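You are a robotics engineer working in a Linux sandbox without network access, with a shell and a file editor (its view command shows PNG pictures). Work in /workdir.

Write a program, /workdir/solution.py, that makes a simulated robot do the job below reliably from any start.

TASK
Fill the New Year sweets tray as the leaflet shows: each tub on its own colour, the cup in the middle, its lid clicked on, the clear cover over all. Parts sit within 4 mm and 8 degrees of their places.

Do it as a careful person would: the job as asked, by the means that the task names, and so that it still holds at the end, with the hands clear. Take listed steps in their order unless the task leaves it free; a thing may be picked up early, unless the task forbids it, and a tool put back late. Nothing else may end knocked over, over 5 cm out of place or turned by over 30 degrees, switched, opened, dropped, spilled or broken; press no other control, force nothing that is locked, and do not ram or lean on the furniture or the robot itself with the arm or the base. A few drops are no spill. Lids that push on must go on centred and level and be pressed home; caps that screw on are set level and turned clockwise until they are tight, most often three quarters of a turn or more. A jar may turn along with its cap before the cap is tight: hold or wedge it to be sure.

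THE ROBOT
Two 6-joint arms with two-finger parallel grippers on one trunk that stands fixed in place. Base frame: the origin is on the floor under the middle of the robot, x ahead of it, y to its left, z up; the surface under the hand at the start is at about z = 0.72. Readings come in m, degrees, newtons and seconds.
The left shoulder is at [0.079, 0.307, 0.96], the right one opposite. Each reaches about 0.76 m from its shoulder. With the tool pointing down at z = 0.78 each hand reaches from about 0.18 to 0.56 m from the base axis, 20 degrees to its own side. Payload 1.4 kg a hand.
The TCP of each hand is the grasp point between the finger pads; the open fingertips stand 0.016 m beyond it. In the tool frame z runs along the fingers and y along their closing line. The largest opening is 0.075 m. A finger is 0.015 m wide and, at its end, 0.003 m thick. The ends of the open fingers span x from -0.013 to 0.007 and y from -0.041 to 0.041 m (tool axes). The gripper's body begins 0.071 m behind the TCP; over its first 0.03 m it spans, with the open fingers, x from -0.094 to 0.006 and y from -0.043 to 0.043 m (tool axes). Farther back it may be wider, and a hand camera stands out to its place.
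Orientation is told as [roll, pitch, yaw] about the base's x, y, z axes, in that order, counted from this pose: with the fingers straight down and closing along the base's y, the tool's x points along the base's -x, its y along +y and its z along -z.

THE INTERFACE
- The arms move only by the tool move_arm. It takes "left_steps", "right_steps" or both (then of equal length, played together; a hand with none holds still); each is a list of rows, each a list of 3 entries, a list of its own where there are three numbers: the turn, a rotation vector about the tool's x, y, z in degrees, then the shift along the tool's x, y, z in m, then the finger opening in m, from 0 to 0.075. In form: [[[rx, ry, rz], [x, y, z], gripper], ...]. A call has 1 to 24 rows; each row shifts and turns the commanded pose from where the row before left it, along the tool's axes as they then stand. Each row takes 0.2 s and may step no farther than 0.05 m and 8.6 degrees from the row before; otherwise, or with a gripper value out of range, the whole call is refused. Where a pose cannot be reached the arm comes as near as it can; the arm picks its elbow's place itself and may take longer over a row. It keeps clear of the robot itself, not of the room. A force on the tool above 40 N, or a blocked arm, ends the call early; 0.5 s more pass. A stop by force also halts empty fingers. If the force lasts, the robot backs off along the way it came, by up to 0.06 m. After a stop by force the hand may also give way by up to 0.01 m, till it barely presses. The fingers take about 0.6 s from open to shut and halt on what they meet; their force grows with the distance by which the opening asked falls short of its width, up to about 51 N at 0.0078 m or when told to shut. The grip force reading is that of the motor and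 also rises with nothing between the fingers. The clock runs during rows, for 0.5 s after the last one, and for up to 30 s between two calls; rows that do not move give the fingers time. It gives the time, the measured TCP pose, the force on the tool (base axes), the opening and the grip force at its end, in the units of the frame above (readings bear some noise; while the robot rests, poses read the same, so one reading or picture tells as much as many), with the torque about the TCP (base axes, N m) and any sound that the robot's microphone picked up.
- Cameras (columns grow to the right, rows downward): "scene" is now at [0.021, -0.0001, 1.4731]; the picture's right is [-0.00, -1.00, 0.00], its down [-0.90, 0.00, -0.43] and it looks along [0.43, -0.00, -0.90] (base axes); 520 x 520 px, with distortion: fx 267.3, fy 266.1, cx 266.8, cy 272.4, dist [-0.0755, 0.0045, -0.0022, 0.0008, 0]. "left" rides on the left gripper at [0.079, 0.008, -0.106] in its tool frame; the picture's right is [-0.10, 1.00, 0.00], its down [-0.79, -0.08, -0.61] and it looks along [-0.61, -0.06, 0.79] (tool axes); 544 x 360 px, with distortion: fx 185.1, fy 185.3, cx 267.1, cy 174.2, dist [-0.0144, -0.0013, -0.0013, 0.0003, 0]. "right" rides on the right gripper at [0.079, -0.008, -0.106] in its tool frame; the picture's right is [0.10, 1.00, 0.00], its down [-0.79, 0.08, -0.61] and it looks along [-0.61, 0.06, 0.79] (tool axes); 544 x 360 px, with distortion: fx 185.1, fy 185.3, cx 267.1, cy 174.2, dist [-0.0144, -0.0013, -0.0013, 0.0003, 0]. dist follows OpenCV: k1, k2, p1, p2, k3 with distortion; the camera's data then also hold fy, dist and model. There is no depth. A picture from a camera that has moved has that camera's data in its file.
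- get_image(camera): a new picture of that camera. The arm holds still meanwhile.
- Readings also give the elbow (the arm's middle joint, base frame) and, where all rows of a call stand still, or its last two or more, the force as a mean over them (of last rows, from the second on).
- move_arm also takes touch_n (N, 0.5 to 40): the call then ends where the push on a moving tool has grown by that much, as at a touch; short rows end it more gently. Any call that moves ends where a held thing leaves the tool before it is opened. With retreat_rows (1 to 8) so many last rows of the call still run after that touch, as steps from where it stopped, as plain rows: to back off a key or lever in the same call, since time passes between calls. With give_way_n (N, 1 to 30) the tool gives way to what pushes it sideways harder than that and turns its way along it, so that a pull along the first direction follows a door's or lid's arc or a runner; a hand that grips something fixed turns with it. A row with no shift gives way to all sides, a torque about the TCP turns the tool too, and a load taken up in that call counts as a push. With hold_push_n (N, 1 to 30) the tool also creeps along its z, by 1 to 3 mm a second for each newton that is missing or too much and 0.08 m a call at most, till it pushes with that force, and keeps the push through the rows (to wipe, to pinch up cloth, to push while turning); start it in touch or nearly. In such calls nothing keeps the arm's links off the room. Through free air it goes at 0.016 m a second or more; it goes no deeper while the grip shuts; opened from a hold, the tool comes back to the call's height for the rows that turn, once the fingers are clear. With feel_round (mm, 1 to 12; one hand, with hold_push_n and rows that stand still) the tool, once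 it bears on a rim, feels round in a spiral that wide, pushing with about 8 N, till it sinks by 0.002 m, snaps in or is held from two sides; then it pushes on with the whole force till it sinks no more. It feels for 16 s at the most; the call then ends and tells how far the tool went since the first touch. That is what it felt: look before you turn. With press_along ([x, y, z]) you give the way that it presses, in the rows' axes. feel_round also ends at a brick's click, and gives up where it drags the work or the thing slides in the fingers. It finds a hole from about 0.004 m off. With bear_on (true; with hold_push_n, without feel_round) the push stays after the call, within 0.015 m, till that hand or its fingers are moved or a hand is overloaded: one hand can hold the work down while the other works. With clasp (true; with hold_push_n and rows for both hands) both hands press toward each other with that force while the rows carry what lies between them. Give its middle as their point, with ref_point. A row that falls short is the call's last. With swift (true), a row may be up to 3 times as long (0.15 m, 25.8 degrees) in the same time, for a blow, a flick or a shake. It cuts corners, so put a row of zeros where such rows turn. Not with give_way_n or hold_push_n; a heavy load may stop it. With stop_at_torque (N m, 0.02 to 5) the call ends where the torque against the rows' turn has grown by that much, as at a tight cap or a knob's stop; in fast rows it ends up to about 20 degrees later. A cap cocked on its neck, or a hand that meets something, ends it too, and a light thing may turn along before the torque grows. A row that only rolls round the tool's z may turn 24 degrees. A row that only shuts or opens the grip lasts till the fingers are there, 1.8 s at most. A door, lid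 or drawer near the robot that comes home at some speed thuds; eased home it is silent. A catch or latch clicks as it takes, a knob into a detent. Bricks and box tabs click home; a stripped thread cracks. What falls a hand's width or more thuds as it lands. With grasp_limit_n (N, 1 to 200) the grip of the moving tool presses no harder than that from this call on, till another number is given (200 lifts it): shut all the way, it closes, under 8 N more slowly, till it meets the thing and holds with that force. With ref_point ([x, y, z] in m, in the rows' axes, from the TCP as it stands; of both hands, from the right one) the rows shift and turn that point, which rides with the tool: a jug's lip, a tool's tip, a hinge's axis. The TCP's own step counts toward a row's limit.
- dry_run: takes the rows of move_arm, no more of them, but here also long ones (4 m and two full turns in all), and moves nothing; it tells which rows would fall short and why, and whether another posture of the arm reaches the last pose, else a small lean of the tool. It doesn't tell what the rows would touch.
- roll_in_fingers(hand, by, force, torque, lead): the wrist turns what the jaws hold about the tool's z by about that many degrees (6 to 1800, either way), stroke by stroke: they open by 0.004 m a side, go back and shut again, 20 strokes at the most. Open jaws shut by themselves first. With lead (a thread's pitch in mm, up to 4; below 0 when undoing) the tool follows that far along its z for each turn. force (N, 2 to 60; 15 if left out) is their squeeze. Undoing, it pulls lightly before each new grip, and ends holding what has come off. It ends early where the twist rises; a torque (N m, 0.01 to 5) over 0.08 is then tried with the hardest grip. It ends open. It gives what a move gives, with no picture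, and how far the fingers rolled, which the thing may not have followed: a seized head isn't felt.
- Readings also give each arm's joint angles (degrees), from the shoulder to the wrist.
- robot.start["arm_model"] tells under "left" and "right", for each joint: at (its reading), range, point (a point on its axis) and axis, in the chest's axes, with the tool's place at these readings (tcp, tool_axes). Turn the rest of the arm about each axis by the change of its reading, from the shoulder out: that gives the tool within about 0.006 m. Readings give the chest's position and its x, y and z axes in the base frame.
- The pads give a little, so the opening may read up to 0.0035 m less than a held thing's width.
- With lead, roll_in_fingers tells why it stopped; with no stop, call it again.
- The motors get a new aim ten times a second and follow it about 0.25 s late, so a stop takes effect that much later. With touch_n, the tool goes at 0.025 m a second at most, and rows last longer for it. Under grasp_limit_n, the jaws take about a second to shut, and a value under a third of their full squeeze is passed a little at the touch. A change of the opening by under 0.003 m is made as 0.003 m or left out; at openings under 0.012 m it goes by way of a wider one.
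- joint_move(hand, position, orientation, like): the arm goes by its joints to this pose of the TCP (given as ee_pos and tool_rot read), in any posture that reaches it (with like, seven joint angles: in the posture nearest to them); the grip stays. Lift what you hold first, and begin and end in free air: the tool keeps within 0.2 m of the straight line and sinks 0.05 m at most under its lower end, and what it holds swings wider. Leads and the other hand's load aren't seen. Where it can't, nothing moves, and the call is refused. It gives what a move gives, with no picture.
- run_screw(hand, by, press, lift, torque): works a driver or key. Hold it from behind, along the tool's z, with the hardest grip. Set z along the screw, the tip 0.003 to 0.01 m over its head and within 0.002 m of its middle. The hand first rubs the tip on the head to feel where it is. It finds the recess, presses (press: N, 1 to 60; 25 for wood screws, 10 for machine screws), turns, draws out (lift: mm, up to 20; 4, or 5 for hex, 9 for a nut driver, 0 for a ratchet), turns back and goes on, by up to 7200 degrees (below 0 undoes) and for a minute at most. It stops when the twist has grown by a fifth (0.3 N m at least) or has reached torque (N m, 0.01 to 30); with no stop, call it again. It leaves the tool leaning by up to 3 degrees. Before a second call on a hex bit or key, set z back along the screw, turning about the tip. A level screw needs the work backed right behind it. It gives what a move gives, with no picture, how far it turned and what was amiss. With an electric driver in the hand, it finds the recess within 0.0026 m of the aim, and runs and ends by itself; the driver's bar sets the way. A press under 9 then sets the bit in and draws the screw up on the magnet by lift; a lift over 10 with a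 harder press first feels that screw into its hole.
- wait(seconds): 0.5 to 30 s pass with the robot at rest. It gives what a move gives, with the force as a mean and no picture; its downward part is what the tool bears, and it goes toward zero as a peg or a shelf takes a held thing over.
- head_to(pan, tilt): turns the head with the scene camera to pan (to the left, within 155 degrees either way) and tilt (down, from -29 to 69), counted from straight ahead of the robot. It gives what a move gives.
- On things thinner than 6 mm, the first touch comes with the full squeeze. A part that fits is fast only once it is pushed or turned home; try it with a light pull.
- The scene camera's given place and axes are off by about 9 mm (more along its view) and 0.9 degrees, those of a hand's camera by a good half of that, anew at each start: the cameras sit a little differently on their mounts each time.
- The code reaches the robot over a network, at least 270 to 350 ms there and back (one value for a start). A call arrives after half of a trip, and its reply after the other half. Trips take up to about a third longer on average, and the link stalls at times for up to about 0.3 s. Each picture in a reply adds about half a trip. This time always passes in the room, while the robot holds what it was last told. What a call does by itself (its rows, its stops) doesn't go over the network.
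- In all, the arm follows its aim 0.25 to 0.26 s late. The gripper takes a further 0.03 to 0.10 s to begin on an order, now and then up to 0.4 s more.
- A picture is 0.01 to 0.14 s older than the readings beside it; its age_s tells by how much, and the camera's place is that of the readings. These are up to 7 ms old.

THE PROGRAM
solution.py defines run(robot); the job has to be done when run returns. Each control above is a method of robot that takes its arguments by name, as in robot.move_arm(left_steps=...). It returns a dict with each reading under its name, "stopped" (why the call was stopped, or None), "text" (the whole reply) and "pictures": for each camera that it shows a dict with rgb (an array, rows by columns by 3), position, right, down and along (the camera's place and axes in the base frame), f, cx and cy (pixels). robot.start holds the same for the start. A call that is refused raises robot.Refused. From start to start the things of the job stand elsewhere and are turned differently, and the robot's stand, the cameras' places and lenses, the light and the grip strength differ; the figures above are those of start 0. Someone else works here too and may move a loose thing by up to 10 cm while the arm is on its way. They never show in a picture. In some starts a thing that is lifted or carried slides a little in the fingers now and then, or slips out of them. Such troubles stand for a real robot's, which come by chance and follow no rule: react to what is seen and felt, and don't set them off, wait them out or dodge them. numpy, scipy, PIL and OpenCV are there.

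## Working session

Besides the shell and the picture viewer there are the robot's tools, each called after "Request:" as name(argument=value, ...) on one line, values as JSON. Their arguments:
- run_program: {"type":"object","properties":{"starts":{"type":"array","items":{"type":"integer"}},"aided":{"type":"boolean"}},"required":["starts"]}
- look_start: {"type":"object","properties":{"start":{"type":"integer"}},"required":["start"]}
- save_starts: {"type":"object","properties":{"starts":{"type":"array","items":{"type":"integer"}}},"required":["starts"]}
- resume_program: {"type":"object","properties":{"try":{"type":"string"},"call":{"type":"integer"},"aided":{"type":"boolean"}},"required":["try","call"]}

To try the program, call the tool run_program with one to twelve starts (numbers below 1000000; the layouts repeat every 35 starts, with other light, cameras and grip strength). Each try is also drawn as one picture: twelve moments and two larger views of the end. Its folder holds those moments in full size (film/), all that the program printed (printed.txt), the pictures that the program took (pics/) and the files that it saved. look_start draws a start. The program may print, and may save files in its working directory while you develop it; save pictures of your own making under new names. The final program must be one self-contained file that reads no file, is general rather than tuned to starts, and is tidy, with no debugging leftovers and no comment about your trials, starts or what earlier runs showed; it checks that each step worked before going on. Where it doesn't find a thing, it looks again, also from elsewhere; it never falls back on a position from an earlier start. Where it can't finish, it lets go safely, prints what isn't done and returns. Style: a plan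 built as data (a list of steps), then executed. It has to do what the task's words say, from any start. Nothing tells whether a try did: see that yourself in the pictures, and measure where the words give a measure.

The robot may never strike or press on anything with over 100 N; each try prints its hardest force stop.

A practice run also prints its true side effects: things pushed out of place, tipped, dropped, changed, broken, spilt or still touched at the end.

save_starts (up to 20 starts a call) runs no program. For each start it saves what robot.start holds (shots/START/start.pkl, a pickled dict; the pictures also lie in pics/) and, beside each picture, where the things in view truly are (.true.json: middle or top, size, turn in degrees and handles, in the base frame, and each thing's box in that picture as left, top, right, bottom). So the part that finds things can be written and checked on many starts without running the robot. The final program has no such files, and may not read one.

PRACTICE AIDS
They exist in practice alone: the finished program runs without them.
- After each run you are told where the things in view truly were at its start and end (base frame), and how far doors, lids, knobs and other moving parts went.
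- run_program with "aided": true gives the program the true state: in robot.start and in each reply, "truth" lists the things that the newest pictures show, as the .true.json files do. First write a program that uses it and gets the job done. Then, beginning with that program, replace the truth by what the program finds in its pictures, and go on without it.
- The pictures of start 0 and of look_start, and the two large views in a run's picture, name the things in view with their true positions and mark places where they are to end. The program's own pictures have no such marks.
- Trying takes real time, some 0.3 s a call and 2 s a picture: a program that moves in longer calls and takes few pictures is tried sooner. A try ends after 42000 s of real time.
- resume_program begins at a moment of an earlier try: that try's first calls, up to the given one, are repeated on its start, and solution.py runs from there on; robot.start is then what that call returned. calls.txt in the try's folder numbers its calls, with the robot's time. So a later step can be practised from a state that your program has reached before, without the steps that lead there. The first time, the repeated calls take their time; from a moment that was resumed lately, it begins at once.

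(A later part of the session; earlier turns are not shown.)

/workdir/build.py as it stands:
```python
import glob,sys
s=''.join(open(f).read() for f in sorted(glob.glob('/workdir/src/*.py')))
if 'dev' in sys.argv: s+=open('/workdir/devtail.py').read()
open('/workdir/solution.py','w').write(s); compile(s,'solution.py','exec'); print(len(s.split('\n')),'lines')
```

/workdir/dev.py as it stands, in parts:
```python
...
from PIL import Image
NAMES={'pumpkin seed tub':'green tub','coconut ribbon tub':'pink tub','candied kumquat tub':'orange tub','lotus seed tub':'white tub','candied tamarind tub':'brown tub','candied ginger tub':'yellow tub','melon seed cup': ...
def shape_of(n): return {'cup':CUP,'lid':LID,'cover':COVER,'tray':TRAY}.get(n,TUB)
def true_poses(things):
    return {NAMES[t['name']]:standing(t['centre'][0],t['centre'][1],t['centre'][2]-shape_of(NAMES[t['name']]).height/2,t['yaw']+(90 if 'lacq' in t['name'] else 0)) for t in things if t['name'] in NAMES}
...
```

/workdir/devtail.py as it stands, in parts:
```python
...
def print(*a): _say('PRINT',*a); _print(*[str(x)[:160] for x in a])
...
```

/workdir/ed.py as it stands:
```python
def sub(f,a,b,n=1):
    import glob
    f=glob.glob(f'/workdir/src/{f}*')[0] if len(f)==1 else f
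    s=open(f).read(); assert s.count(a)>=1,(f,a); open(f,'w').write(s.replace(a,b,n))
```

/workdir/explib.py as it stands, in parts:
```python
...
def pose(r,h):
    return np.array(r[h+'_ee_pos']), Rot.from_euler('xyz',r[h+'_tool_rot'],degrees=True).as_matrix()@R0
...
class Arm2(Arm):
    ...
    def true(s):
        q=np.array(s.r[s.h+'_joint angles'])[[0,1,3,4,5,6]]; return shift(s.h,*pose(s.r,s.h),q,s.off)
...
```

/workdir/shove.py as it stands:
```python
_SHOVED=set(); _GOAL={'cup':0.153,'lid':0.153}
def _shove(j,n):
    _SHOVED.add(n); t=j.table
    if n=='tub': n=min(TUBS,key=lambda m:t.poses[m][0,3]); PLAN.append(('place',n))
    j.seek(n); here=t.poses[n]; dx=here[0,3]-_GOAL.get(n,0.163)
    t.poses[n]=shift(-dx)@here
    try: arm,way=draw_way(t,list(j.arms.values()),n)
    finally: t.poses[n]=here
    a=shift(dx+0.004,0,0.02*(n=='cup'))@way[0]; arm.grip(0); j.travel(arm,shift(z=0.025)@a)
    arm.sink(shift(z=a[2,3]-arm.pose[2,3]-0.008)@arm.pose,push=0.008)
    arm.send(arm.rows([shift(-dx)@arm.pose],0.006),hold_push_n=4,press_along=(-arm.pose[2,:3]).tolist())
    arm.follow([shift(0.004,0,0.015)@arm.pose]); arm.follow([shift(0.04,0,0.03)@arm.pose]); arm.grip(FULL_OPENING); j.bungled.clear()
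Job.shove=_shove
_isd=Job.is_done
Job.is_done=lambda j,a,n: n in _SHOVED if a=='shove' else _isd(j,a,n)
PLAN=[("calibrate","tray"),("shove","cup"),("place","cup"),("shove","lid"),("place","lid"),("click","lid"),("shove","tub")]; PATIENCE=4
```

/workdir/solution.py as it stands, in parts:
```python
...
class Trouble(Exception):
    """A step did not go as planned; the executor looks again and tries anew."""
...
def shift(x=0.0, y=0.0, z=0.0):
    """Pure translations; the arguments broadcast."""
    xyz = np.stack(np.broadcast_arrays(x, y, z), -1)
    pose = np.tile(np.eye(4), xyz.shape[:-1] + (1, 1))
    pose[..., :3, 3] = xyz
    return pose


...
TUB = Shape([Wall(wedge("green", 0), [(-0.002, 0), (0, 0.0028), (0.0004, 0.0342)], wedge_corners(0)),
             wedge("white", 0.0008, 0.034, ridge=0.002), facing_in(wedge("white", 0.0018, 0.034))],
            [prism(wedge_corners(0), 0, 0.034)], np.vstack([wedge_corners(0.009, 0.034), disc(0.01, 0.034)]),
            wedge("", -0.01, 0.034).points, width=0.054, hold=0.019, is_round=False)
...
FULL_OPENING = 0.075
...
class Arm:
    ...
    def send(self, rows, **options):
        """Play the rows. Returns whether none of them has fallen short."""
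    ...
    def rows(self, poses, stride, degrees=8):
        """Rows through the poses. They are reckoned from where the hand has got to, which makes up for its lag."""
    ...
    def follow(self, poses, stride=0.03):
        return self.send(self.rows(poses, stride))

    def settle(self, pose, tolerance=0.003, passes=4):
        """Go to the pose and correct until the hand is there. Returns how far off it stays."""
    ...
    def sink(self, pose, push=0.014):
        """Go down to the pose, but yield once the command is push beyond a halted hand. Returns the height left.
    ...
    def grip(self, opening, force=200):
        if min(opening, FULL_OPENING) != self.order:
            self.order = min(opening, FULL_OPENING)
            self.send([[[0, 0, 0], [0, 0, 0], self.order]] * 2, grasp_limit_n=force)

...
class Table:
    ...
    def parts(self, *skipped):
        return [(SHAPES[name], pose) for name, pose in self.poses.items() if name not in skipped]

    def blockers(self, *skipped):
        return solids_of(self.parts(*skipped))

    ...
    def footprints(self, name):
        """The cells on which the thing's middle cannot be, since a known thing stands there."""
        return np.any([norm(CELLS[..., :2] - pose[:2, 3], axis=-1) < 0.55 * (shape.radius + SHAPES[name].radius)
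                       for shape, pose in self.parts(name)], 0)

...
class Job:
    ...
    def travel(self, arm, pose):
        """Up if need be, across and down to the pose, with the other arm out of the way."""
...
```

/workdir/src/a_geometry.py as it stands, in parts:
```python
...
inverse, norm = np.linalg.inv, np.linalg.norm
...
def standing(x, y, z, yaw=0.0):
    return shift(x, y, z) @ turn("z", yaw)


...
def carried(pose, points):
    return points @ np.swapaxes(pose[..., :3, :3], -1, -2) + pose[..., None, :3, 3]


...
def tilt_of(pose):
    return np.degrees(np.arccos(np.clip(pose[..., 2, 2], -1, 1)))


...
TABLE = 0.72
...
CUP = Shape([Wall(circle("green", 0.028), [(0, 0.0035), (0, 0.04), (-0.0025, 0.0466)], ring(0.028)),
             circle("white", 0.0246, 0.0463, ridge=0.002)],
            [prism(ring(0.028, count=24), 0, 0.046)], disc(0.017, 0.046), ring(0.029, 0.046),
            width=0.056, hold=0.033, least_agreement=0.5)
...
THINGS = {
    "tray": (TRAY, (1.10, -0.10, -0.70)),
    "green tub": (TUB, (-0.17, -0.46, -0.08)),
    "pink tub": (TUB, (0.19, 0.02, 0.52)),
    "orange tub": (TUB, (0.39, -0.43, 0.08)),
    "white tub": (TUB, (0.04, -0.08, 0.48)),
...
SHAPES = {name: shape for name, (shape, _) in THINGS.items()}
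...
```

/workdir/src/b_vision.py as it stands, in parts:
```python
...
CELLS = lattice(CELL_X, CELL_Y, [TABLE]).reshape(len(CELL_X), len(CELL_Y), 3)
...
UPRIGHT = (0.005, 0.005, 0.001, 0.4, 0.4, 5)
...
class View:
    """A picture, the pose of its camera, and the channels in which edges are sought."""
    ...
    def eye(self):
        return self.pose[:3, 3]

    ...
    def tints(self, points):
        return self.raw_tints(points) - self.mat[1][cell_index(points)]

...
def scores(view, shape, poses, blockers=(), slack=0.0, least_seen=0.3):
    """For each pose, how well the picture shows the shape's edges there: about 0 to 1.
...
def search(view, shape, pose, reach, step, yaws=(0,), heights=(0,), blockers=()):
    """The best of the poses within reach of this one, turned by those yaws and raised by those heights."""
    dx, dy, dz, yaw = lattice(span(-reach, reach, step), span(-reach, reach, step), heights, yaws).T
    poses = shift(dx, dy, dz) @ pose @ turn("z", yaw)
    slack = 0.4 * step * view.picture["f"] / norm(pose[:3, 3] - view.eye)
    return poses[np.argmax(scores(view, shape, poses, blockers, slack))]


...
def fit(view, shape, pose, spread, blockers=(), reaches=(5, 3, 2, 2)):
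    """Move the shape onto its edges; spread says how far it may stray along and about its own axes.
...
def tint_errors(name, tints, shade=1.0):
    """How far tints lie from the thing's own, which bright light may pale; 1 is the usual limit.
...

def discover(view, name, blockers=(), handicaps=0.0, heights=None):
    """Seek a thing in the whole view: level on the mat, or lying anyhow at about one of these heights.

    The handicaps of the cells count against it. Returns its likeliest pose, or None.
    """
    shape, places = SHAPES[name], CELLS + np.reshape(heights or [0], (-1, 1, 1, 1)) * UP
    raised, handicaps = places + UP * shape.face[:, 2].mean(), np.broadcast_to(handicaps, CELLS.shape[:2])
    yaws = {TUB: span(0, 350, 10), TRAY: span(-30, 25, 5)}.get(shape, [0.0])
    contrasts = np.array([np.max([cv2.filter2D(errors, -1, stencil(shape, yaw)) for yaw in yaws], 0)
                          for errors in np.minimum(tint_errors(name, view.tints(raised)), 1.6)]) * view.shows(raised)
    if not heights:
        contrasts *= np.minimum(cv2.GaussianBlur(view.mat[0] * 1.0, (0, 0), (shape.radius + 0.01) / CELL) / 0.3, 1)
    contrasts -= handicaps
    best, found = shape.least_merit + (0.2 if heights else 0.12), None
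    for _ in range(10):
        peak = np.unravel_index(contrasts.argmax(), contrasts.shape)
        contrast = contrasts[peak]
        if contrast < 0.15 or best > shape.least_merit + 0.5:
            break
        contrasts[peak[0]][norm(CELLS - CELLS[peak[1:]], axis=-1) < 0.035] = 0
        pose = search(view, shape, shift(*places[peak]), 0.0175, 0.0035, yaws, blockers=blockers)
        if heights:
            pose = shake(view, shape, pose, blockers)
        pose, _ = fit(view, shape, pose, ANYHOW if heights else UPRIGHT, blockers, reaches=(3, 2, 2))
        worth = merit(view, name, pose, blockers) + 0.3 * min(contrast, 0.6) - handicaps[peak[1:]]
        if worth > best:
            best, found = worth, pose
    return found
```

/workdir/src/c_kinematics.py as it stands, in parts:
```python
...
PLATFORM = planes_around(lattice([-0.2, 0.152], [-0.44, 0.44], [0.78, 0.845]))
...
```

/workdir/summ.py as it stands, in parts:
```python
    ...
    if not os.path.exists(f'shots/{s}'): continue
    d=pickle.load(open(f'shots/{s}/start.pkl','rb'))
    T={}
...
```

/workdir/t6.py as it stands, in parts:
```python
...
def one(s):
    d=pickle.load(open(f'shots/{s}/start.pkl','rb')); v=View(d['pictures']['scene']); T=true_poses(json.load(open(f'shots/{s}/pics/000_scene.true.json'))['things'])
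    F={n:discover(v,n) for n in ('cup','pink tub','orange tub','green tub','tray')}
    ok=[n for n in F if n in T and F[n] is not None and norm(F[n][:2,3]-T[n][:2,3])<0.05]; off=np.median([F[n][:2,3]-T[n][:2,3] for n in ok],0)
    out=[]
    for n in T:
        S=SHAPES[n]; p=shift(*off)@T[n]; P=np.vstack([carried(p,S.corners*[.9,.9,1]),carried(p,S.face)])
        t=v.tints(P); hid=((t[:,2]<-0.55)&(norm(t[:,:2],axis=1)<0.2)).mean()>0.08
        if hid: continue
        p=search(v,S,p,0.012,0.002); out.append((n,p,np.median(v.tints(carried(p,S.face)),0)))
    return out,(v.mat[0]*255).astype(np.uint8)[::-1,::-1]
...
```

```bash
cd /workdir && cat > t72.py <<'EOF'
import dev
from dev import *
_m=merit
def mm(view,name,pose,blockers=()):
    r=_m(view,name,pose,blockers); t=np.median(view.tints(carried(pose,SHAPES[name].face)),0)
    print('   cand',pose[:3,3].round(3),'tilt',tilt_of(pose).round(),'merit',round(r,2),'score',scores(view,SHAPES[name],pose[None],blockers,least_seen=.55).round(2),'tint',t.round(2),tint_errors(name,t).round(2)); return r
dev.merit=mm
def view(run,c):
    st,L=pickle.load(open(f'runs/{run}/log.pkl','rb')); n,k,r=L[c-1]; v=View(r['pictures'][k['camera']]); v.blockers=[PLATFORM]; return v
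v=view('033_start21',320); print(discover(v,'orange tub') is not None)
import re
for run in ('032_start3','033_start3'):
  for l in open(f'runs/{run}/log.txt'):
    m=re.match(r'\[(\d+)\]  look_for cup \[168',l)
    if m:
        v=view(run,int(m[1])); print(run,m[1],v.eye.round(3),v.pose[:3,2].round(2))
        h=2*np.maximum(norm(CELLS[...,:2]-[.2,.17],axis=-1)-.1,0)
        p=discover(v,'cup',(),h,heights=(0,.02,.04)); print(' found',p is not None)
        q=search(v,CUP,standing(.152,.18,TABLE),.03,.003); q,a=fit(v,CUP,q,UPRIGHT); print('  at truth',a); mm(v,'cup',q)
EOF
OMP_NUM_THREADS=1 timeout 550 python t72.py 2>&1 | cut -c1-140
```

```text
   cand [ 0.171 -0.282  0.72 ] tilt 0.0 merit -0.86 score [0.51] tint [ 0.05 -0.04 -0.21] 3.33
   cand [ 0.409 -0.613  0.72 ] tilt 0.0 merit 0.34 score [0.38] tint [ 0.32 -0.41 -0.12] 0.69
   cand [ 0.411 -0.67   0.72 ] tilt 0.0 merit -1.23 score [0.25] tint [ 0.01 -0.02 -0.15] 3.56
   cand [ 0.383 -0.02   0.72 ] tilt 0.0 merit -0.24 score [0.42] tint [ 0.51 -0.39 -0.41] 1.91
   cand [ 0.356 -0.59   0.72 ] tilt 0.0 merit -0.07 score [0.21] tint [ 0.27 -0.25 -0.17] 1.16
   cand [ 0.409 -0.612  0.72 ] tilt 0.0 merit 0.34 score [0.38] tint [ 0.32 -0.4  -0.12] 0.67
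   cand [0.37 0.   0.72] tilt 0.0 merit -2.54 score [0.25] tint [ 1.05 -0.23 -0.7 ] 6.2
   cand [ 0.402 -0.088  0.72 ] tilt 0.0 merit -1.11 score [0.2] tint [ 0.71 -0.55 -0.48] 3.21
   cand [ 0.348 -0.645  0.72 ] tilt 0.0 merit -1.22 score [0.15] tint [ 0.06 -0.05 -0.33] 3.34
   cand [ 0.647 -0.506  0.72 ] tilt 0.0 merit 0.15 score [0.25] tint [ 0.25 -0.34 -0.12] 0.8
True
032_start3 105 [0.33  0.059 0.902] [-0.71  0.63 -0.3 ]
   cand [0.151 0.196 0.737] tilt 5.0 merit 0.25 score [0.77] tint [ 0.67 -0.06 -1.34] 1.62
   cand [0.149 0.197 0.753] tilt 37.0 merit 0.26 score [0.45] tint [ 0.53 -0.09 -0.72] 0.97
   cand [0.209 0.165 0.782] tilt 28.0 merit -0.07 score [0.76] tint [ 0.1  -0.1   0.35] 2.26
 found False
  at truth 0.5757286548614502
   cand [0.136 0.21  0.72 ] tilt 0.0 merit 0.3 score [0.53] tint [ 0.92 -0.06 -1.1 ] 1.06
032_start3 189 [0.329 0.053 0.902] [-0.71  0.63 -0.3 ]
 found False
  at truth 0.5794889330863953
   cand [0.114 0.209 0.72 ] tilt 0.0 merit -0.43 score [0.44] tint [ 0.4  -0.02 -1.63] 2.34
032_start3 258 [0.33  0.053 0.904] [-0.72  0.63 -0.31]
 found False
  at truth 0.4323457181453705
   cand [0.115 0.207 0.721] tilt 0.0 merit -0.54 score [0.4] tint [ 0.38 -0.03 -1.7 ] 2.47
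033_start3 108 [0.328 0.06  0.903] [-0.72  0.63 -0.31]
   cand [0.138 0.191 0.731] tilt 1.0 merit 0.01 score [0.7] tint [ 0.62 -0.04 -1.53] 1.98
   cand [0.145 0.186 0.742] tilt 7.0 merit -0.01 score [0.72] tint [ 0.43 -0.03 -1.45] 2.05
   cand [0.199 0.162 0.778] tilt 28.0 merit -0.12 score [0.74] tint [ 0.09 -0.09  0.4 ] 2.32
 found False
  at truth 0.6529095768928528
   cand [0.126 0.202 0.72 ] tilt 0.0 merit -0.07 score [0.6] tint [ 0.69 -0.04 -1.54] 1.93
033_start3 157 [0.328 0.058 0.901] [-0.71  0.63 -0.31]
   cand [0.144 0.187 0.742] tilt 8.0 merit 0.01 score [0.72] tint [ 0.43 -0.06 -1.45] 2.03
   cand [0.145 0.187 0.742] tilt 8.0 merit 0.01 score [0.73] tint [ 0.43 -0.06 -1.45] 2.04
   cand [0.195 0.154 0.775] tilt 28.0 merit -0.21 score [0.64] tint [ 0.1  -0.1   0.39] 2.3
 found False
  at truth 0.7402032017707825
   cand [0.123 0.206 0.72 ] tilt 0.0 merit -0.08 score [0.58] tint [ 0.64 -0.04 -1.51] 1.92
033_start3 216 [0.328 0.06  0.903] [-0.72  0.63 -0.31]
   cand [0.141 0.188 0.741] tilt 15.0 merit -0.02 score [0.66] tint [ 0.45 -0.06 -1.42] 1.96
   cand [0.146 0.186 0.743] tilt 8.0 merit 0.04 score [0.73] tint [ 0.48 -0.05 -1.45] 1.98
   cand [0.196 0.168 0.776] tilt 29.0 merit -0.12 score [0.74] tint [ 0.09 -0.09  0.4 ] 2.31
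 found False
  at truth 0.7365777492523193
   cand [0.123 0.205 0.72 ] tilt 0.0 merit -0.11 score [0.57] tint [ 0.54 -0.05 -1.48] 1.97
033_start3 265 [0.332 0.215 0.941] [-0.78 -0.33 -0.53]
   cand [0.391 0.097 0.735] tilt 21.0 merit 0.06 score [0.15] tint [ 0.63 -0.16 -0.6 ] 0.78
   cand [0.389 0.096 0.738] tilt 32.0 merit 0.05 score [0.14] tint [ 0.63 -0.16 -0.59] 0.77
   cand [0.389 0.105 0.748] tilt 24.0 merit 0.07 score [0.16] tint [ 0.63 -0.16 -0.59] 0.77
   cand [0.15  0.176 0.737] tilt 7.0 merit 0.03 score [0.75] tint [ 0.47 -0.04 -1.48] 2.04
   cand [0.149 0.175 0.735] tilt 6.0 merit 0.01 score [0.74] tint [ 0.44 -0.04 -1.48] 2.06
   cand [0.151 0.176 0.739] tilt 8.0 merit 0.01 score [0.72] tint [ 0.48 -0.04 -1.48] 2.03
 found False
  at truth 0.6964285969734192
   cand [0.142 0.174 0.72 ] tilt 0.0 merit 0.06 score [0.73] tint [ 0.55 -0.05 -1.48] 1.94
```

```bash
cd /workdir && python - <<'EOF'
import glob,re,numpy as np
n=0
for f in sorted(glob.glob('runs/0[12]*/log.txt')):
    if f<'runs/018': continue
    L=open(f).read().split('\n'); seen=set(); n+=any(' true ' in l for l in L)
    sv={l.split(']')[0] for l in L if '== survey' in l}
    for l in L:
        m=re.match(r'(\[\d+)\]  discover (.*?) err \[(.*?)\] .* true \[(.*?)\]',l)
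        if m:
            e=np.array(eval(m[3])); t=np.array(eval(m[4]))
            if np.hypot(*e[:2])>45: print(f[5:-8],m[1],'head' if m[1] in sv else 'hand',m[2],'again' if m[2] in seen else 'FIRST','seen at',(t+e/1e3)[:2].round(2),'true',t.round(3))
            seen.add(m[2])
print(n,'aided runs')
EOF
grep -B6 -A6 "not where" runs/029_start1017/log.txt 2>/dev/null | cut -c1-170; ls runs/029_start1017
```

```text
018_start38 [69 head yellow tub FIRST seen at [0.24 0.08] true [ 0.376 -0.069  0.737]
018_start38 [106 head yellow tub again seen at [0.25 0.08] true [ 0.376 -0.069  0.737]
018_start38 [153 head yellow tub again seen at [0.24 0.08] true [ 0.376 -0.069  0.737]
023_start46 [456 hand cup again seen at [0.44 0.03] true [0.155 0.133 0.743]
023_start46 [491 hand cup again seen at [0.43 0.05] true [0.155 0.133 0.743]
023_start46 [543 hand cup again seen at [0.45 0.01] true [0.155 0.133 0.743]
023_start46 [566 hand cup again seen at [0.46 0.02] true [0.155 0.133 0.743]
023_start46 [570 hand cup again seen at [0.46 0.06] true [0.155 0.133 0.743]
023_start46 [580 hand cup again seen at [ 0.45 -0.45] true [0.155 0.133 0.743]
023_start46 [856 hand cup again seen at [0.46 0.  ] true [0.155 0.133 0.743]
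43 aided runs
calls.txt
film.png
printed.txt
solution.py
```

```bash
cd /workdir && cat > t73.py <<'EOF'
import dev,sys
from dev import *
src=open('src/b_vision.py').read(); src=src[src.index('def discover'):].replace('return found','return found,best').replace('shape.least_merit + (0.2 if heights else 0.12)','-9')
exec(src)
out=[]
for s in range(int(sys.argv[1]),36,2):
    st=pickle.load(open(f'shots/{s}/start.pkl','rb')); v=View(st['pictures']['scene']); v.blockers=[PLATFORM]
    t=json.load(open(f'shots/{s}/pics/000_scene.true.json')); P=true_poses(t if isinstance(t,list) else t['things'])
    H=9.*np.any([norm(CELLS[...,:2]-p[:2,3],axis=-1)<SHAPES[n].radius+0.03 for n,p in P.items()],0)
    for n in list(THINGS)[1:]:
        if n not in P or (n in('green tub','pink tub') and s%3): continue
        p,w=discover(v,n,(),H)
        if p is not None and w>SHAPES[n].least_merit+0.12: print(s,n,p[:2,3].round(2),'over by',round(w-SHAPES[n].least_merit-0.12,2),flush=True)
EOF
(OMP_NUM_THREADS=1 timeout 560 python t73.py 0 > v/o0.txt 2>&1 &  OMP_NUM_THREADS=1 timeout 560 python t73.py 1 > v/o1.txt 2>&1; wait); cat v/o0.txt v/o1.txt
```

```text
2 orange tub [ 0.45 -0.45] over by 0.09
2 white tub [0.67 0.37] over by 0.03
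4 orange tub [ 0.41 -0.45] over by 0.11
4 white tub [ 0.6  -0.31] over by 0.02
6 white tub [0.46 0.37] over by 0.02
6 brown tub [ 0.63 -0.45] over by 0.07
8 orange tub [ 0.52 -0.65] over by 0.0
8 brown tub [ 0.74 -0.26] over by 0.1
8 yellow tub [0.26 0.62] over by 0.08
10 white tub [ 0.67 -0.7 ] over by 0.02
10 brown tub [ 0.47 -0.63] over by 0.04
12 orange tub [ 0.43 -0.48] over by 0.11
12 white tub [0.57 0.54] over by 0.08
12 lid [0.59 0.25] over by 0.26
14 white tub [ 0.63 -0.13] over by 0.03
14 brown tub [ 0.66 -0.43] over by 0.06
16 orange tub [ 0.49 -0.54] over by 0.16
18 orange tub [ 0.46 -0.54] over by 0.1
18 white tub [ 0.66 -0.01] over by 0.01
20 orange tub [ 0.47 -0.51] over by 0.03
20 white tub [0.52 0.49] over by 0.05
22 orange tub [ 0.46 -0.5 ] over by 0.12
24 orange tub [ 0.41 -0.5 ] over by 0.0
24 white tub [0.45 0.48] over by 0.01
26 orange tub [ 0.4  -0.51] over by 0.15
26 white tub [0.41 0.56] over by 0.02
28 orange tub [ 0.45 -0.57] over by 0.14
28 white tub [ 0.64 -0.44] over by 0.01
30 white tub [0.63 0.27] over by 0.06
32 orange tub [ 0.38 -0.51] over by 0.09
32 white tub [0.44 0.47] over by 0.0
1 orange tub [ 0.42 -0.5 ] over by 0.03
1 white tub [0.18 0.42] over by 0.02
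3 orange tub [ 0.41 -0.52] over by 0.2
3 white tub [0.44 0.45] over by 0.01
5 white tub [ 0.65 -0.53] over by 0.03
7 orange tub [ 0.41 -0.58] over by 0.11
7 white tub [ 0.62 -0.03] over by 0.07
9 orange tub [ 0.45 -0.67] over by 0.1
11 orange tub [ 0.39 -0.55] over by 0.16
11 white tub [0.6  0.27] over by 0.02
15 white tub [ 0.61 -0.59] over by 0.04
17 orange tub [ 0.4  -0.43] over by 0.09
17 white tub [ 0.21 -0.53] over by 0.06
19 orange tub [ 0.41 -0.61] over by 0.17
19 white tub [0.45 0.46] over by 0.01
21 orange tub [ 0.4  -0.62] over by 0.09
23 orange tub [ 0.43 -0.66] over by 0.14
23 white tub [ 0.51 -0.39] over by 0.03
25 orange tub [ 0.41 -0.64] over by 0.18
25 white tub [ 0.59 -0.07] over by 0.01
27 white tub [0.5  0.47] over by 0.03
29 orange tub [ 0.47 -0.61] over by 0.11
31 white tub [0.45 0.48] over by 0.0
33 orange tub [ 0.47 -0.45] over by 0.07
35 orange tub [ 0.4  -0.61] over by 0.08
```

```bash
cd /workdir && python - <<'EOF'
from ed import sub
sub('e','''    def footprints(self, name):
        """The cells on which the thing's middle cannot be, since a known thing stands there."""
        return np.any([norm(CELLS[..., :2] - pose[:2, 3], axis=-1) < 0.55 * (shape.radius + SHAPES[name].radius)
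                       for shape, pose in self.parts(name)], 0)
''','''    def handicaps(self, name):
        """How unlikely the thing is on each cell: most where another stands, somewhat far from where it was last."""
        taken = np.any([norm(CELLS[..., :2] - pose[:2, 3], axis=-1) < 0.55 * (shape.radius + SHAPES[name].radius)
                        for shape, pose in self.parts(name)], 0)
        far = name in self.last and norm(CELLS - self.last[name][:3, 3], axis=-1) > 0.18
        return taken + 0.25 * far + 0.15 * (name in self.seated)
''')
sub('g','''            handicaps = table.footprints(name) + 0.15 * (self.doubts[name] + (name in table.seated))
            pose = discover(view, name, table.blockers(name, "tray"), handicaps)
''','''            pose = discover(view, name, table.blockers(name, "tray"), table.handicaps(name) + 0.15 * self.doubts[name])
''')
sub('b','''        greys = greys[(np.abs(greys[:, :2]) < 0.3).all(1) & (greys[:, 2] > 4.2)]
        if len(greys) < 20:
            raise Trouble("the mat is not in view")
''','''        greys = np.vstack([greys[(np.abs(greys[:, :2]) < 0.3).all(1) & (greys[:, 2] > 4.2)], MID_GREY])
''')
sub('b','''
# How far a fit may move''','''MID_GREY = (0.0, 0.0, 4.9)  # the mat's tint for a view that shows none of it

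# How far a fit may move''')
sub('f','''    """The arm and the way of its fingertips, beside the cup or on top of a lower thing, out from under the platform."""
''','''    """The arm and the way of its fingertips, beside a round thing or on top of a tub, out from under the platform."""
''')
sub('f','''    z, opening = (z - 0.02, FULL_OPENING) if shape is CUP else (z, 0.0)
''','''    z, opening, leeway = (TABLE + 0.8 * shape.hold, FULL_OPENING, 0.016) if shape.is_round else (z, 0.0, 0.005)
''')
sub('f','''short > (0.005 if shape is TUB else 0.016):  # it would tip, or slip away''','''short > leeway:  # it would slip away, or tip''')
sub('g','''the tall cup in a grip, others under the shut fingertips''','''a round one in a grip, a tub under the shut fingertips''')
sub('g','''        if name == "cup":
            arm.sink(shift(0.03) @ way[0])''','''        if SHAPES[name].is_round:
            arm.sink(shift(0.03) @ way[0])''')
sub('g','arm.grip(0, CUP.force)','arm.grip(0, SHAPES[name].force)')
EOF
python - <<'EOF'
import re
s=open('/workdir/shove.py').read()
a=s.index("    a=shift(dx+0.004"); b=s.index("    arm.follow([shift(0.004")
s=s[:a]+'''    a=shift(dx)@way[0]
    if SHAPES[n].is_round:
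        j.travel(arm,shift(z=0.04)@a); arm.sink(a); arm.grip(0,12); arm.follow([shift(z=.002)@way[0]],0.006); arm.settle(way[0],.002); arm.grip(FULL_OPENING); arm.follow([shift(0.03,0,.005)@arm.pose])
    else:
        arm.grip(0); j.travel(arm,shift(z=0.025)@a)
        arm.sink(shift(z=a[2,3]-arm.pose[2,3]-0.008)@arm.pose,push=0.008)
        arm.send(arm.rows([shift(-dx)@arm.pose],0.006),hold_push_n=4,press_along=(-arm.pose[2,:3]).tolist())
'''+s[b:]
s=s.replace("{'cup':0.153,'lid':0.153}","{'cup':0.165,'lid':0.162}")
open('/workdir/shove.py','w').write(s)
EOF
python build.py dev && cat shove.py >> solution.py; awk 'length>120' src/*.py
```

```text
1739 lines
```

Request:
run_program(starts=[3,21,15,31], aided=true)

```text
start 3: the program ran to its end; ended at 633 s after 323 calls; force stops 1, the hardest at 40 N; side effects: none; picture: runs/034_start3/film.png
truly, at the start (base frame, m): lacquer sweets tray middle [0.469, 0.094, 0.729], turned -93.0 degrees; candied kumquat tub middle [0.397, -0.212, 0.737], turned 9.0 degrees; coconut ribbon tub middle [0.286, -0.05, 0.737], turned -157.0 degrees; pumpkin seed tub middle [0.481, -0.079, 0.737], turned -3.0 degrees; candied ginger tub middle [0.376, -0.069, 0.737], turned 3.0 degrees; candied tamarind tub middle [0.559, -0.085, 0.737], turned 10.0 degrees; lotus seed tub middle [0.508, -0.202, 0.737], turned 88.0 degrees; melon seed cup middle [0.254, 0.174, 0.743], turned 79.0 degrees; clear tray cover middle [0.464, 0.328, 0.759], turned -91.0 degrees; gold cup lid middle [0.253, 0.081, 0.725], turned -53.0 degrees; small coffee glass middle [0.387, -0.41, 0.759], turned -90.0 degrees; small coffee glass middle [0.475, -0.415, 0.759], turned -90.0 degrees; blue phin cup middle [0.44, -0.33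, 0.75], turned -90.0 degrees; coffee serving board middle [0.415, -0.62, 0.729], turned -90.0 degrees; red phin cup middle [0.535, -0.515, 0.75], turned -90.0 degrees; small coffee glass middle [0.563, -0.42, 0.759], turned -90.0 degrees
truly, at the end (base frame, m): lacquer sweets tray middle [0.469, 0.094, 0.729], turned -93.0 degrees; candied kumquat tub middle [0.397, -0.212, 0.737], turned 9.0 degrees; coconut ribbon tub middle [0.286, -0.05, 0.737], turned -157.0 degrees; pumpkin seed tub middle [0.481, -0.079, 0.737], turned -3.0 degrees; candied ginger tub middle [0.376, -0.069, 0.737], turned 3.0 degrees; candied tamarind tub middle [0.559, -0.085, 0.737], turned 10.0 degrees; lotus seed tub middle [0.508, -0.202, 0.737], turned 88.0 degrees; melon seed cup middle [0.468, 0.094, 0.75], turned -103.0 degrees; clear tray cover middle [0.464, 0.328, 0.759], turned -91.0 degrees; gold cup lid middle [0.23, 0.111, 0.725], turned -54.0 degrees; small coffee glass middle [0.387, -0.41, 0.759], turned -90.0 degrees; coffee serving board middle [0.415, -0.62, 0.729], turned -90.0 degrees; small coffee glass middle [0.475, -0.415, 0.759], turned -90.0 degrees; blue phin cup middle [0.44, -0.33, 0.75], turned -90.0 degrees; red phin cup middle [0.535, -0.515, 0.75], turned -90.0 degrees; small coffee glass middle [0.563, -0.42, 0.759], turned -90.0 degrees
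place lid: the lid is nowhere to be seen
place lid: no hand reaches the lid under the platform
place lid: stopped in row 1 (left hand): the force on the tool passed its limit at 40 N (the readings are from after the stop); the commanded pose is now the me
not done: place lid
not done: click lid
not done: shove tub

start 21: the program ran to its end; ended at 647 s after 368 calls; force stops 1, the hardest at 42 N; side effects: none; picture: runs/034_start21/film.png
truly, at the start (base frame, m): lacquer sweets tray middle [0.451, -0.072, 0.729], turned -90.0 degrees; candied kumquat tub middle [0.259, -0.302, 0.737], turned 84.0 degrees; coconut ribbon tub middle [0.325, -0.464, 0.737], turned -32.0 degrees; pumpkin seed tub middle [0.41, -0.232, 0.737], turned 61.0 degrees; candied ginger tub middle [0.561, -0.374, 0.737], turned 178.0 degrees; candied tamarind tub middle [0.55, -0.253, 0.737], turned 3.0 degrees; lotus seed tub middle [0.446, -0.375, 0.737], turned 167.0 degrees; melon seed cup middle [0.283, -0.087, 0.743], turned -3.0 degrees; clear tray cover middle [0.427, 0.157, 0.759], turned -90.0 degrees; gold cup lid middle [0.271, 0.038, 0.725], turned -179.0 degrees; blue phin cup middle [0.44, -0.48, 0.75], turned -90.0 degrees; small coffee glass middle [0.387, -0.56, 0.759], turned -90.0 degrees; gold phin lid middle [0.545, -0.48, 0.737], turned -90.0 degrees; small coffee glass middle [0.475, -0.565, 0.759], turned -90.0 degrees
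truly, at the end (base frame, m): lacquer sweets tray middle [0.451, -0.072, 0.729], turned -90.0 degrees; candied kumquat tub middle [0.174, -0.305, 0.737], turned 87.0 degrees; coconut ribbon tub middle [0.325, -0.464, 0.737], turned -32.0 degrees; pumpkin seed tub middle [0.41, -0.232, 0.737], turned 61.0 degrees; candied ginger tub middle [0.561, -0.374, 0.737], turned 178.0 degrees; candied tamarind tub middle [0.55, -0.253, 0.737], turned 3.0 degrees; lotus seed tub middle [0.446, -0.375, 0.737], turned 167.0 degrees; melon seed cup middle [0.449, -0.073, 0.75], turned 131.0 degrees; clear tray cover middle [0.411, 0.132, 0.759], turned -96.0 degrees; gold cup lid middle [0.449, -0.073, 0.773], turned -42.0 degrees; small coffee glass middle [0.387, -0.56, 0.759], turned -90.0 degrees; blue phin cup middle [0.44, -0.48, 0.75], turned -90.0 degrees; brass clamp frame middle [0.183, 0.72, 0.732], turned -90.0 degrees; frame rest middle [0.183, 0.72, 0.725], turned -90.0 degrees; small coffee glass middle [0.475, -0.565, 0.759], turned -90.0 degrees; gold phin lid middle [0.545, -0.48, 0.737], turned -90.0 degrees
shove lid: stopped in row 1 (left hand): the force on the tool passed its limit at 42 N (the readings are from after the stop); the commanded pose is now the me
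place orange tub: no hand reaches the orange tub under the platform
place orange tub: the right hand is stuck on its way
place orange tub: the right hand is stuck on its way
place orange tub: the right hand is stuck on its way
not done: place orange tub

start 15: the program ran to its end; ended at 1003 s after 404 calls; force stops 0; side effects: none; picture: runs/034_start15/film.png
truly, at the start (base frame, m): lacquer sweets tray middle [0.46, 0.13, 0.729], turned -90.0 degrees; candied kumquat tub middle [0.291, -0.161, 0.737], turned -23.0 degrees; coconut ribbon tub middle [0.389, -0.078, 0.737], turned -173.0 degrees; pumpkin seed tub middle [0.484, -0.045, 0.737], turned 0.0 degrees; candied ginger tub middle [0.247, 0.009, 0.737], turned -160.0 degrees; candied tamarind tub middle [0.567, -0.063, 0.737], turned 2.0 degrees; lotus seed tub middle [0.515, -0.169, 0.737], turned -19.0 degrees; melon seed cup middle [0.273, 0.248, 0.743], turned -71.0 degrees; clear tray cover middle [0.437, 0.374, 0.759], turned -89.0 degrees; gold cup lid middle [0.287, 0.13, 0.725], turned 129.0 degrees; small coffee glass middle [0.387, -0.36, 0.759], turned -90.0 degrees; coffee serving board middle [0.415, -0.57, 0.729], turned -90.0 degrees; small coffee glass middle [0.475, -0.365, 0.759], turned -90.0 degrees; red phin cup middle [0.535, -0.465, 0.75], turned -90.0 degrees; blue phin cup middle [0.44, -0.28, 0.75], turned -90.0 degrees; small coffee glass middle [0.563, -0.37, 0.759], turned -90.0 degrees
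truly, at the end (base frame, m): lacquer sweets tray middle [0.46, 0.13, 0.729], turned -90.0 degrees; candied kumquat tub middle [0.291, -0.161, 0.737], turned -23.0 degrees; coconut ribbon tub middle [0.389, -0.078, 0.737], turned -173.0 degrees; pumpkin seed tub middle [0.484, -0.045, 0.737], turned 0.0 degrees; candied ginger tub middle [0.247, 0.009, 0.737], turned -160.0 degrees; candied tamarind tub middle [0.567, -0.063, 0.737], turned 2.0 degrees; lotus seed tub middle [0.515, -0.169, 0.737], turned -19.0 degrees; melon seed cup middle [0.459, 0.13, 0.75], turned 103.0 degrees; clear tray cover middle [0.436, 0.372, 0.759], turned -89.0 degrees; gold cup lid middle [0.163, 0.132, 0.725], turned 129.0 degrees; small coffee glass middle [0.387, -0.36, 0.759], turned -90.0 degrees; coffee serving board middle [0.415, -0.57, 0.729], turned -90.0 degrees; small coffee glass middle [0.475, -0.365, 0.759], turned -90.0 degrees; blue phin cup middle [0.44, -0.28, 0.75], turned -90.0 degrees; red phin cup middle [0.535, -0.465, 0.75], turned -90.0 degrees; small coffee glass middle [0.563, -0.37, 0.759], turned -90.0 degrees
place lid: the lid is nowhere to be seen
place lid: the lid is nowhere to be seen
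place lid: the lid is nowhere to be seen
place lid: the lid is nowhere to be seen
not done: place lid
not done: click lid
not done: shove tub

start 31: the program ran to its end; ended at 727 s after 391 calls; force stops 0; side effects: none; picture: runs/034_start31/film.png
truly, at the start (base frame, m): lacquer sweets tray middle [0.46, 0.08, 0.729], turned -90.0 degrees; candied kumquat tub middle [0.269, -0.173, 0.737], turned 179.0 degrees; coconut ribbon tub middle [0.393, -0.128, 0.737], turned 3.0 degrees; pumpkin seed tub middle [0.277, -0.057, 0.737], turned 102.0 degrees; candied ginger tub middle [0.466, -0.152, 0.737], turned 178.0 degrees; candied tamarind tub middle [0.558, -0.146, 0.737], turned 6.0 degrees; lotus seed tub middle [0.433, -0.242, 0.737], turned -86.0 degrees; melon seed cup middle [0.254, 0.06, 0.743], turned 48.0 degrees; clear tray cover middle [0.46, 0.32, 0.759], turned -90.0 degrees; gold cup lid middle [0.545, 0.198, 0.725], turned 180.0 degrees; blue phin cup middle [0.44, -0.33, 0.75], turned -90.0 degrees; small coffee glass middle [0.387, -0.41, 0.759], turned -90.0 degrees; gold phin lid middle [0.545, -0.33, 0.737], turned -90.0 degrees; small coffee glass middle [0.475, -0.415, 0.759], turned -90.0 degrees; sweets tray leaflet middle [0.716, -0.2, 0.853], turned -90.0 degrees; small coffee glass middle [0.563, -0.42, 0.759], turned -90.0 degrees
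truly, at the end (base frame, m): lacquer sweets tray middle [0.46, 0.08, 0.729], turned -90.0 degrees; candied kumquat tub middle [0.46, 0.02, 0.744], turned -90.0 degrees; coconut ribbon tub middle [0.393, -0.128, 0.737], turned 3.0 degrees; pumpkin seed tub middle [0.277, -0.057, 0.737], turned 102.0 degrees; candied ginger tub middle [0.466, -0.152, 0.737], turned 178.0 degrees; candied tamarind tub middle [0.558, -0.146, 0.737], turned 6.0 degrees; lotus seed tub middle [0.433, -0.242, 0.737], turned -86.0 degrees; melon seed cup middle [0.459, 0.079, 0.75], turned -139.0 degrees; clear tray cover middle [0.46, 0.32, 0.759], turned -90.0 degrees; gold cup lid middle [0.459, 0.079, 0.773], turned -161.0 degrees; small coffee glass middle [0.387, -0.41, 0.759], turned -90.0 degrees; coffee serving board middle [0.415, -0.62, 0.729], turned -90.0 degrees; small coffee glass middle [0.475, -0.415, 0.759], turned -90.0 degrees; blue phin cup middle [0.44, -0.33, 0.75], turned -90.0 degrees; red phin cup middle [0.535, -0.515, 0.75], turned -90.0 degrees; mailer leaflet middle [0.517, 0.655, 0.853], turned 90.0 degrees
shove lid: the left hand is stuck on its way
```

```bash
cd /workdir && f(){ grep -v "discover \(green\|pink\|white\|brown\|yellow\) tub\|discover cover\| tray \| grip " runs/$1/log.txt | cut -c1-250; }; f 034_start3 | tail -22; echo ======; f 034_start21 | grep -B6 -A3 "42 N" | head -14; echo ......; f 034_start21 | tail -26
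```

```text
[273]    !! {'left hand would fall short': "row 1, 2 (row 1: the arm would meet the robot's body; short by 0.065 m and 0.0 degrees; another posture of the arm reaches the last pose)"}
[274]    !! {'left hand would fall short': "row 1 (row 1: the arm would meet the robot's body; short by 0.015 m and 0.0 degrees; another posture of the arm reaches the last pose)"}
[275]    !! {'left hand would fall short': "row 1 (row 1: the arm would meet the robot's body; short by 0.035 m and 0.0 degrees; another posture of the arm reaches the last pose)"}
[276]    !! {'left hand out of reach, approached as far as the arm can': "row 2 (row 2: the arm would meet the robot's body; short by 0.025 m and 0.0 degrees)"}
[277]    !! {'left hand out of reach, approached as far as the arm can': "row 1 (row 1: the arm would meet the robot's body; short by 0.026 m and 0.0 degrees)"}
[278]    !! {'left hand out of reach, approached as far as the arm can': "row 1 (row 1: the arm would meet the robot's body; short by 0.026 m and 0.0 degrees)"}
[279]    !! {'left hand out of reach, approached as far as the arm can': "row 1 (row 1: the arm would meet the robot's body; short by 0.027 m and 0.0 degrees)"}
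[279]    settle 0.004 4 [2.1, -1.2, -103.5, -0.1, -0.1, 0.0]
[282]  discover lid None
[282] == survey t None cpu 152 seated 1 missing ['lid']
[286]  look_for lid [162.0, 80.8]
[286]  measure lid True 0.9 err [-11.6, -4.9, 5.2] yaw 0.0 tilt 8.0/0 true [0.167, 0.081, 0.725] -53.0 
[286] draw_out err [-11.6, -4.9, 5.2] yaw 0.0 tilt 8.0/0 true [0.167, 0.081, 0.725] -53.0
[303]    sink [-0.1, 0.2, 0.2, 0.2, 0.2, -0.1] [-0.8, 0.9, 0.8]
[307]    !! {'left hand out of reach, approached as far as the arm can': "row 1 (row 1: the arm would meet the robot's body; short by 0.007 m and 1.0 degrees)"}
[308]    shut 0.0557 14.0
[317]  look_for lid [249.4, 95.8]
[317]  measure lid True 0.88 err [-4.1, -1.0, 10.2] yaw 0.0 tilt 8.5/0 true [0.23, 0.111, 0.725] -54.0 
[323] == survey t None cpu 156 seated 1 missing []
[323] PRINT not done: place lid
[323] PRINT not done: click lid
[323] PRINT not done: shove tub
======
[195]  measure cup True 0.99 err [-8.2, -21.6, 1.2] yaw 0.0 tilt 0.1/0 true [0.451, -0.072, 0.75] 132.0 off [0.6, 0.2, 1.5, -0.1, -0.2, 0.6]
[200] == survey t None cpu 72 seated 1 missing []
[203]  look_for lid [272.7, 29.6]
[203]  measure lid True 0.75 err [-3.8, -7.0, 0.0] yaw 0.0 tilt 0.0/0 true [0.271, 0.038, 0.725] -179.0 
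[211]    sink [1.8, -1.4, 26.5, -0.2, -0.6, 0.2] [-0.7, -2.3, 7.6]
[212]    shut 0.0 44.7
[214]    !! {'stopped': 'stopped in row 1 (left hand): the force on the tool passed its limit at 42 N (the readings are from after the stop); the commanded pose is now the measured one'}
[214] PRINT shove lid: stopped in row 1 (left hand): the force on the tool passed its limit at 42 N (the readings are from after the stop); the commanded pose is now the measured one
[217]    !! {'left hand would fall short': "row 1, 2, 3, 4, 5, 6, 7 (row 1: the arm would meet the robot's body; short by 0.129 m and 0.0 degrees; another posture of the arm reaches the last pose)"}
[218]    !! {'left hand would fall short': "row 1, 2, 3, 4, 5, 6, 7, 8, 9, 10, 11, 12, 13, 14, 15, 16, 17, 18, 19, 20 (row 1: the arm would meet the robot's body; short by 0.129 m and 0.0 degrees; another posture of the arm reaches the last pose)"}
[219]    !! {'left hand would fall short': "row 1, 2, 3, 4, 5, 6, 7, 8, 9, 10, 11, 12, 13, 14, 15, 16, 17, 18, 19, 20 (row 1: the arm would meet the robot's body; short by 0.089 m and 0.0 degrees; another posture of the arm reaches the last pose)"}
......
[343]    !! {'right hand would fall short': "row 20 (row 20: the arm would meet the robot's body; short by 0.025 m and 2.0 degrees; no clear posture reaches the last pose from here; it does with the tool turned by [-1.0, 15.0, 0.0] degrees about the 
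[344]    !! {'right hand would fall short': "row 20 (row 20: the arm would meet the robot's body; short by 0.036 m and 4.0 degrees; no clear posture reaches the last pose from here; it does with the tool turned by [-2.0, 30.0, 0.0] degrees about the 
[345]    !! {'right hand would fall short': "row 20 (row 20: the arm would meet the robot's body; short by 0.051 m and 5.0 degrees; no clear posture reaches the last pose from here; it does with the tool turned by [-2.0, 30.0, 0.0] degrees about the 
[346]    !! {'right hand would fall short': "row 20 (row 20: the arm would meet the robot's body; short by 0.059 m and 6.0 degrees; no clear posture reaches the last pose from here)"}
[347]    !! {'right hand would fall short': "row 20 (row 20: the arm would meet the robot's body; short by 0.056 m and 5.0 degrees; no clear posture reaches the last pose from here)"}
[348]    !! {'right hand would fall short': "row 20 (row 20: the arm would meet the robot's body; short by 0.044 m and 4.0 degrees; no clear posture reaches the last pose from here; it does with the tool turned by [-2.0, 30.0, 0.0] degrees about the 
[349]    !! {'right hand would fall short': "row 20 (row 20: the arm would meet the robot's body; short by 0.013 m and 1.0 degrees; no clear posture reaches the last pose from here; it does with the tool turned by [-1.0, 15.0, 0.0] degrees about the 
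[350]    !! {'right hand out of reach, approached as far as the arm can': "row 13 (row 13: the arm would meet the robot's body; short by 0.029 m and 3.0 degrees)"}
[350] PRINT place orange tub: the right hand is stuck on its way
[353]  discover orange tub None
[353] == survey t None cpu 146 seated 2 missing ['orange tub']
[354]    !! {'right hand would fall short': "row 20 (row 20: the arm would meet the robot's body; short by 0.058 m and 5.0 degrees; no clear posture reaches the last pose from here)"}
[355]    !! {'right hand would fall short': "row 20 (row 20: the arm would meet the robot's body; short by 0.052 m and 5.0 degrees; no clear posture reaches the last pose from here)"}
[356]    !! {'right hand would fall short': "row 20 (row 20: the arm would meet the robot's body; short by 0.046 m and 4.0 degrees; no clear posture reaches the last pose from here; it does with the tool turned by [-2.0, 30.0, 0.0] degrees about the 
[357]    !! {'right hand would fall short': "row 20 (row 20: the arm would meet the robot's body; short by 0.024 m and 2.0 degrees; no clear posture reaches the last pose from here; it does with the tool turned by [-1.0, 15.0, 0.0] degrees about the 
[358]    !! {'right hand would fall short': "row 20 (row 20: the arm would meet the robot's body; short by 0.035 m and 4.0 degrees; no clear posture reaches the last pose from here; it does with the tool turned by [-22.0, 20.0, -2.0] degrees about th
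[359]    !! {'right hand would fall short': "row 20 (row 20: the arm would meet the robot's body; short by 0.051 m and 5.0 degrees; no clear posture reaches the last pose from here; it does with the tool turned by [-2.0, 30.0, 0.0] degrees about the 
[360]    !! {'right hand would fall short': "row 20 (row 20: the arm would meet the robot's body; short by 0.044 m and 4.0 degrees; no clear posture reaches the last pose from here; it does with the tool turned by [-22.0, 20.0, -2.0] degrees about th
[361]    !! {'right hand would fall short': "row 20 (row 20: the arm would meet the robot's body; short by 0.056 m and 5.0 degrees; no clear posture reaches the last pose from here)"}
[362]    !! {'right hand would fall short': "row 20 (row 20: the arm would meet the robot's body; short by 0.059 m and 6.0 degrees; no clear posture reaches the last pose from here)"}
[363]    !! {'right hand would fall short': "row 20 (row 20: the arm would meet the robot's body; short by 0.012 m and 1.0 degrees; no clear posture reaches the last pose from here; it does with the tool turned by [-1.0, 15.0, 0.0] degrees about the 
[364]    !! {'right hand out of reach, approached as far as the arm can': "row 13 (row 13: the arm would meet the robot's body; short by 0.028 m and 2.0 degrees)"}
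[364] PRINT place orange tub: the right hand is stuck on its way
[368]  discover orange tub None
[368] == survey t None cpu 160 seated 2 missing ['orange tub']
[368] PRINT not done: place orange tub
```

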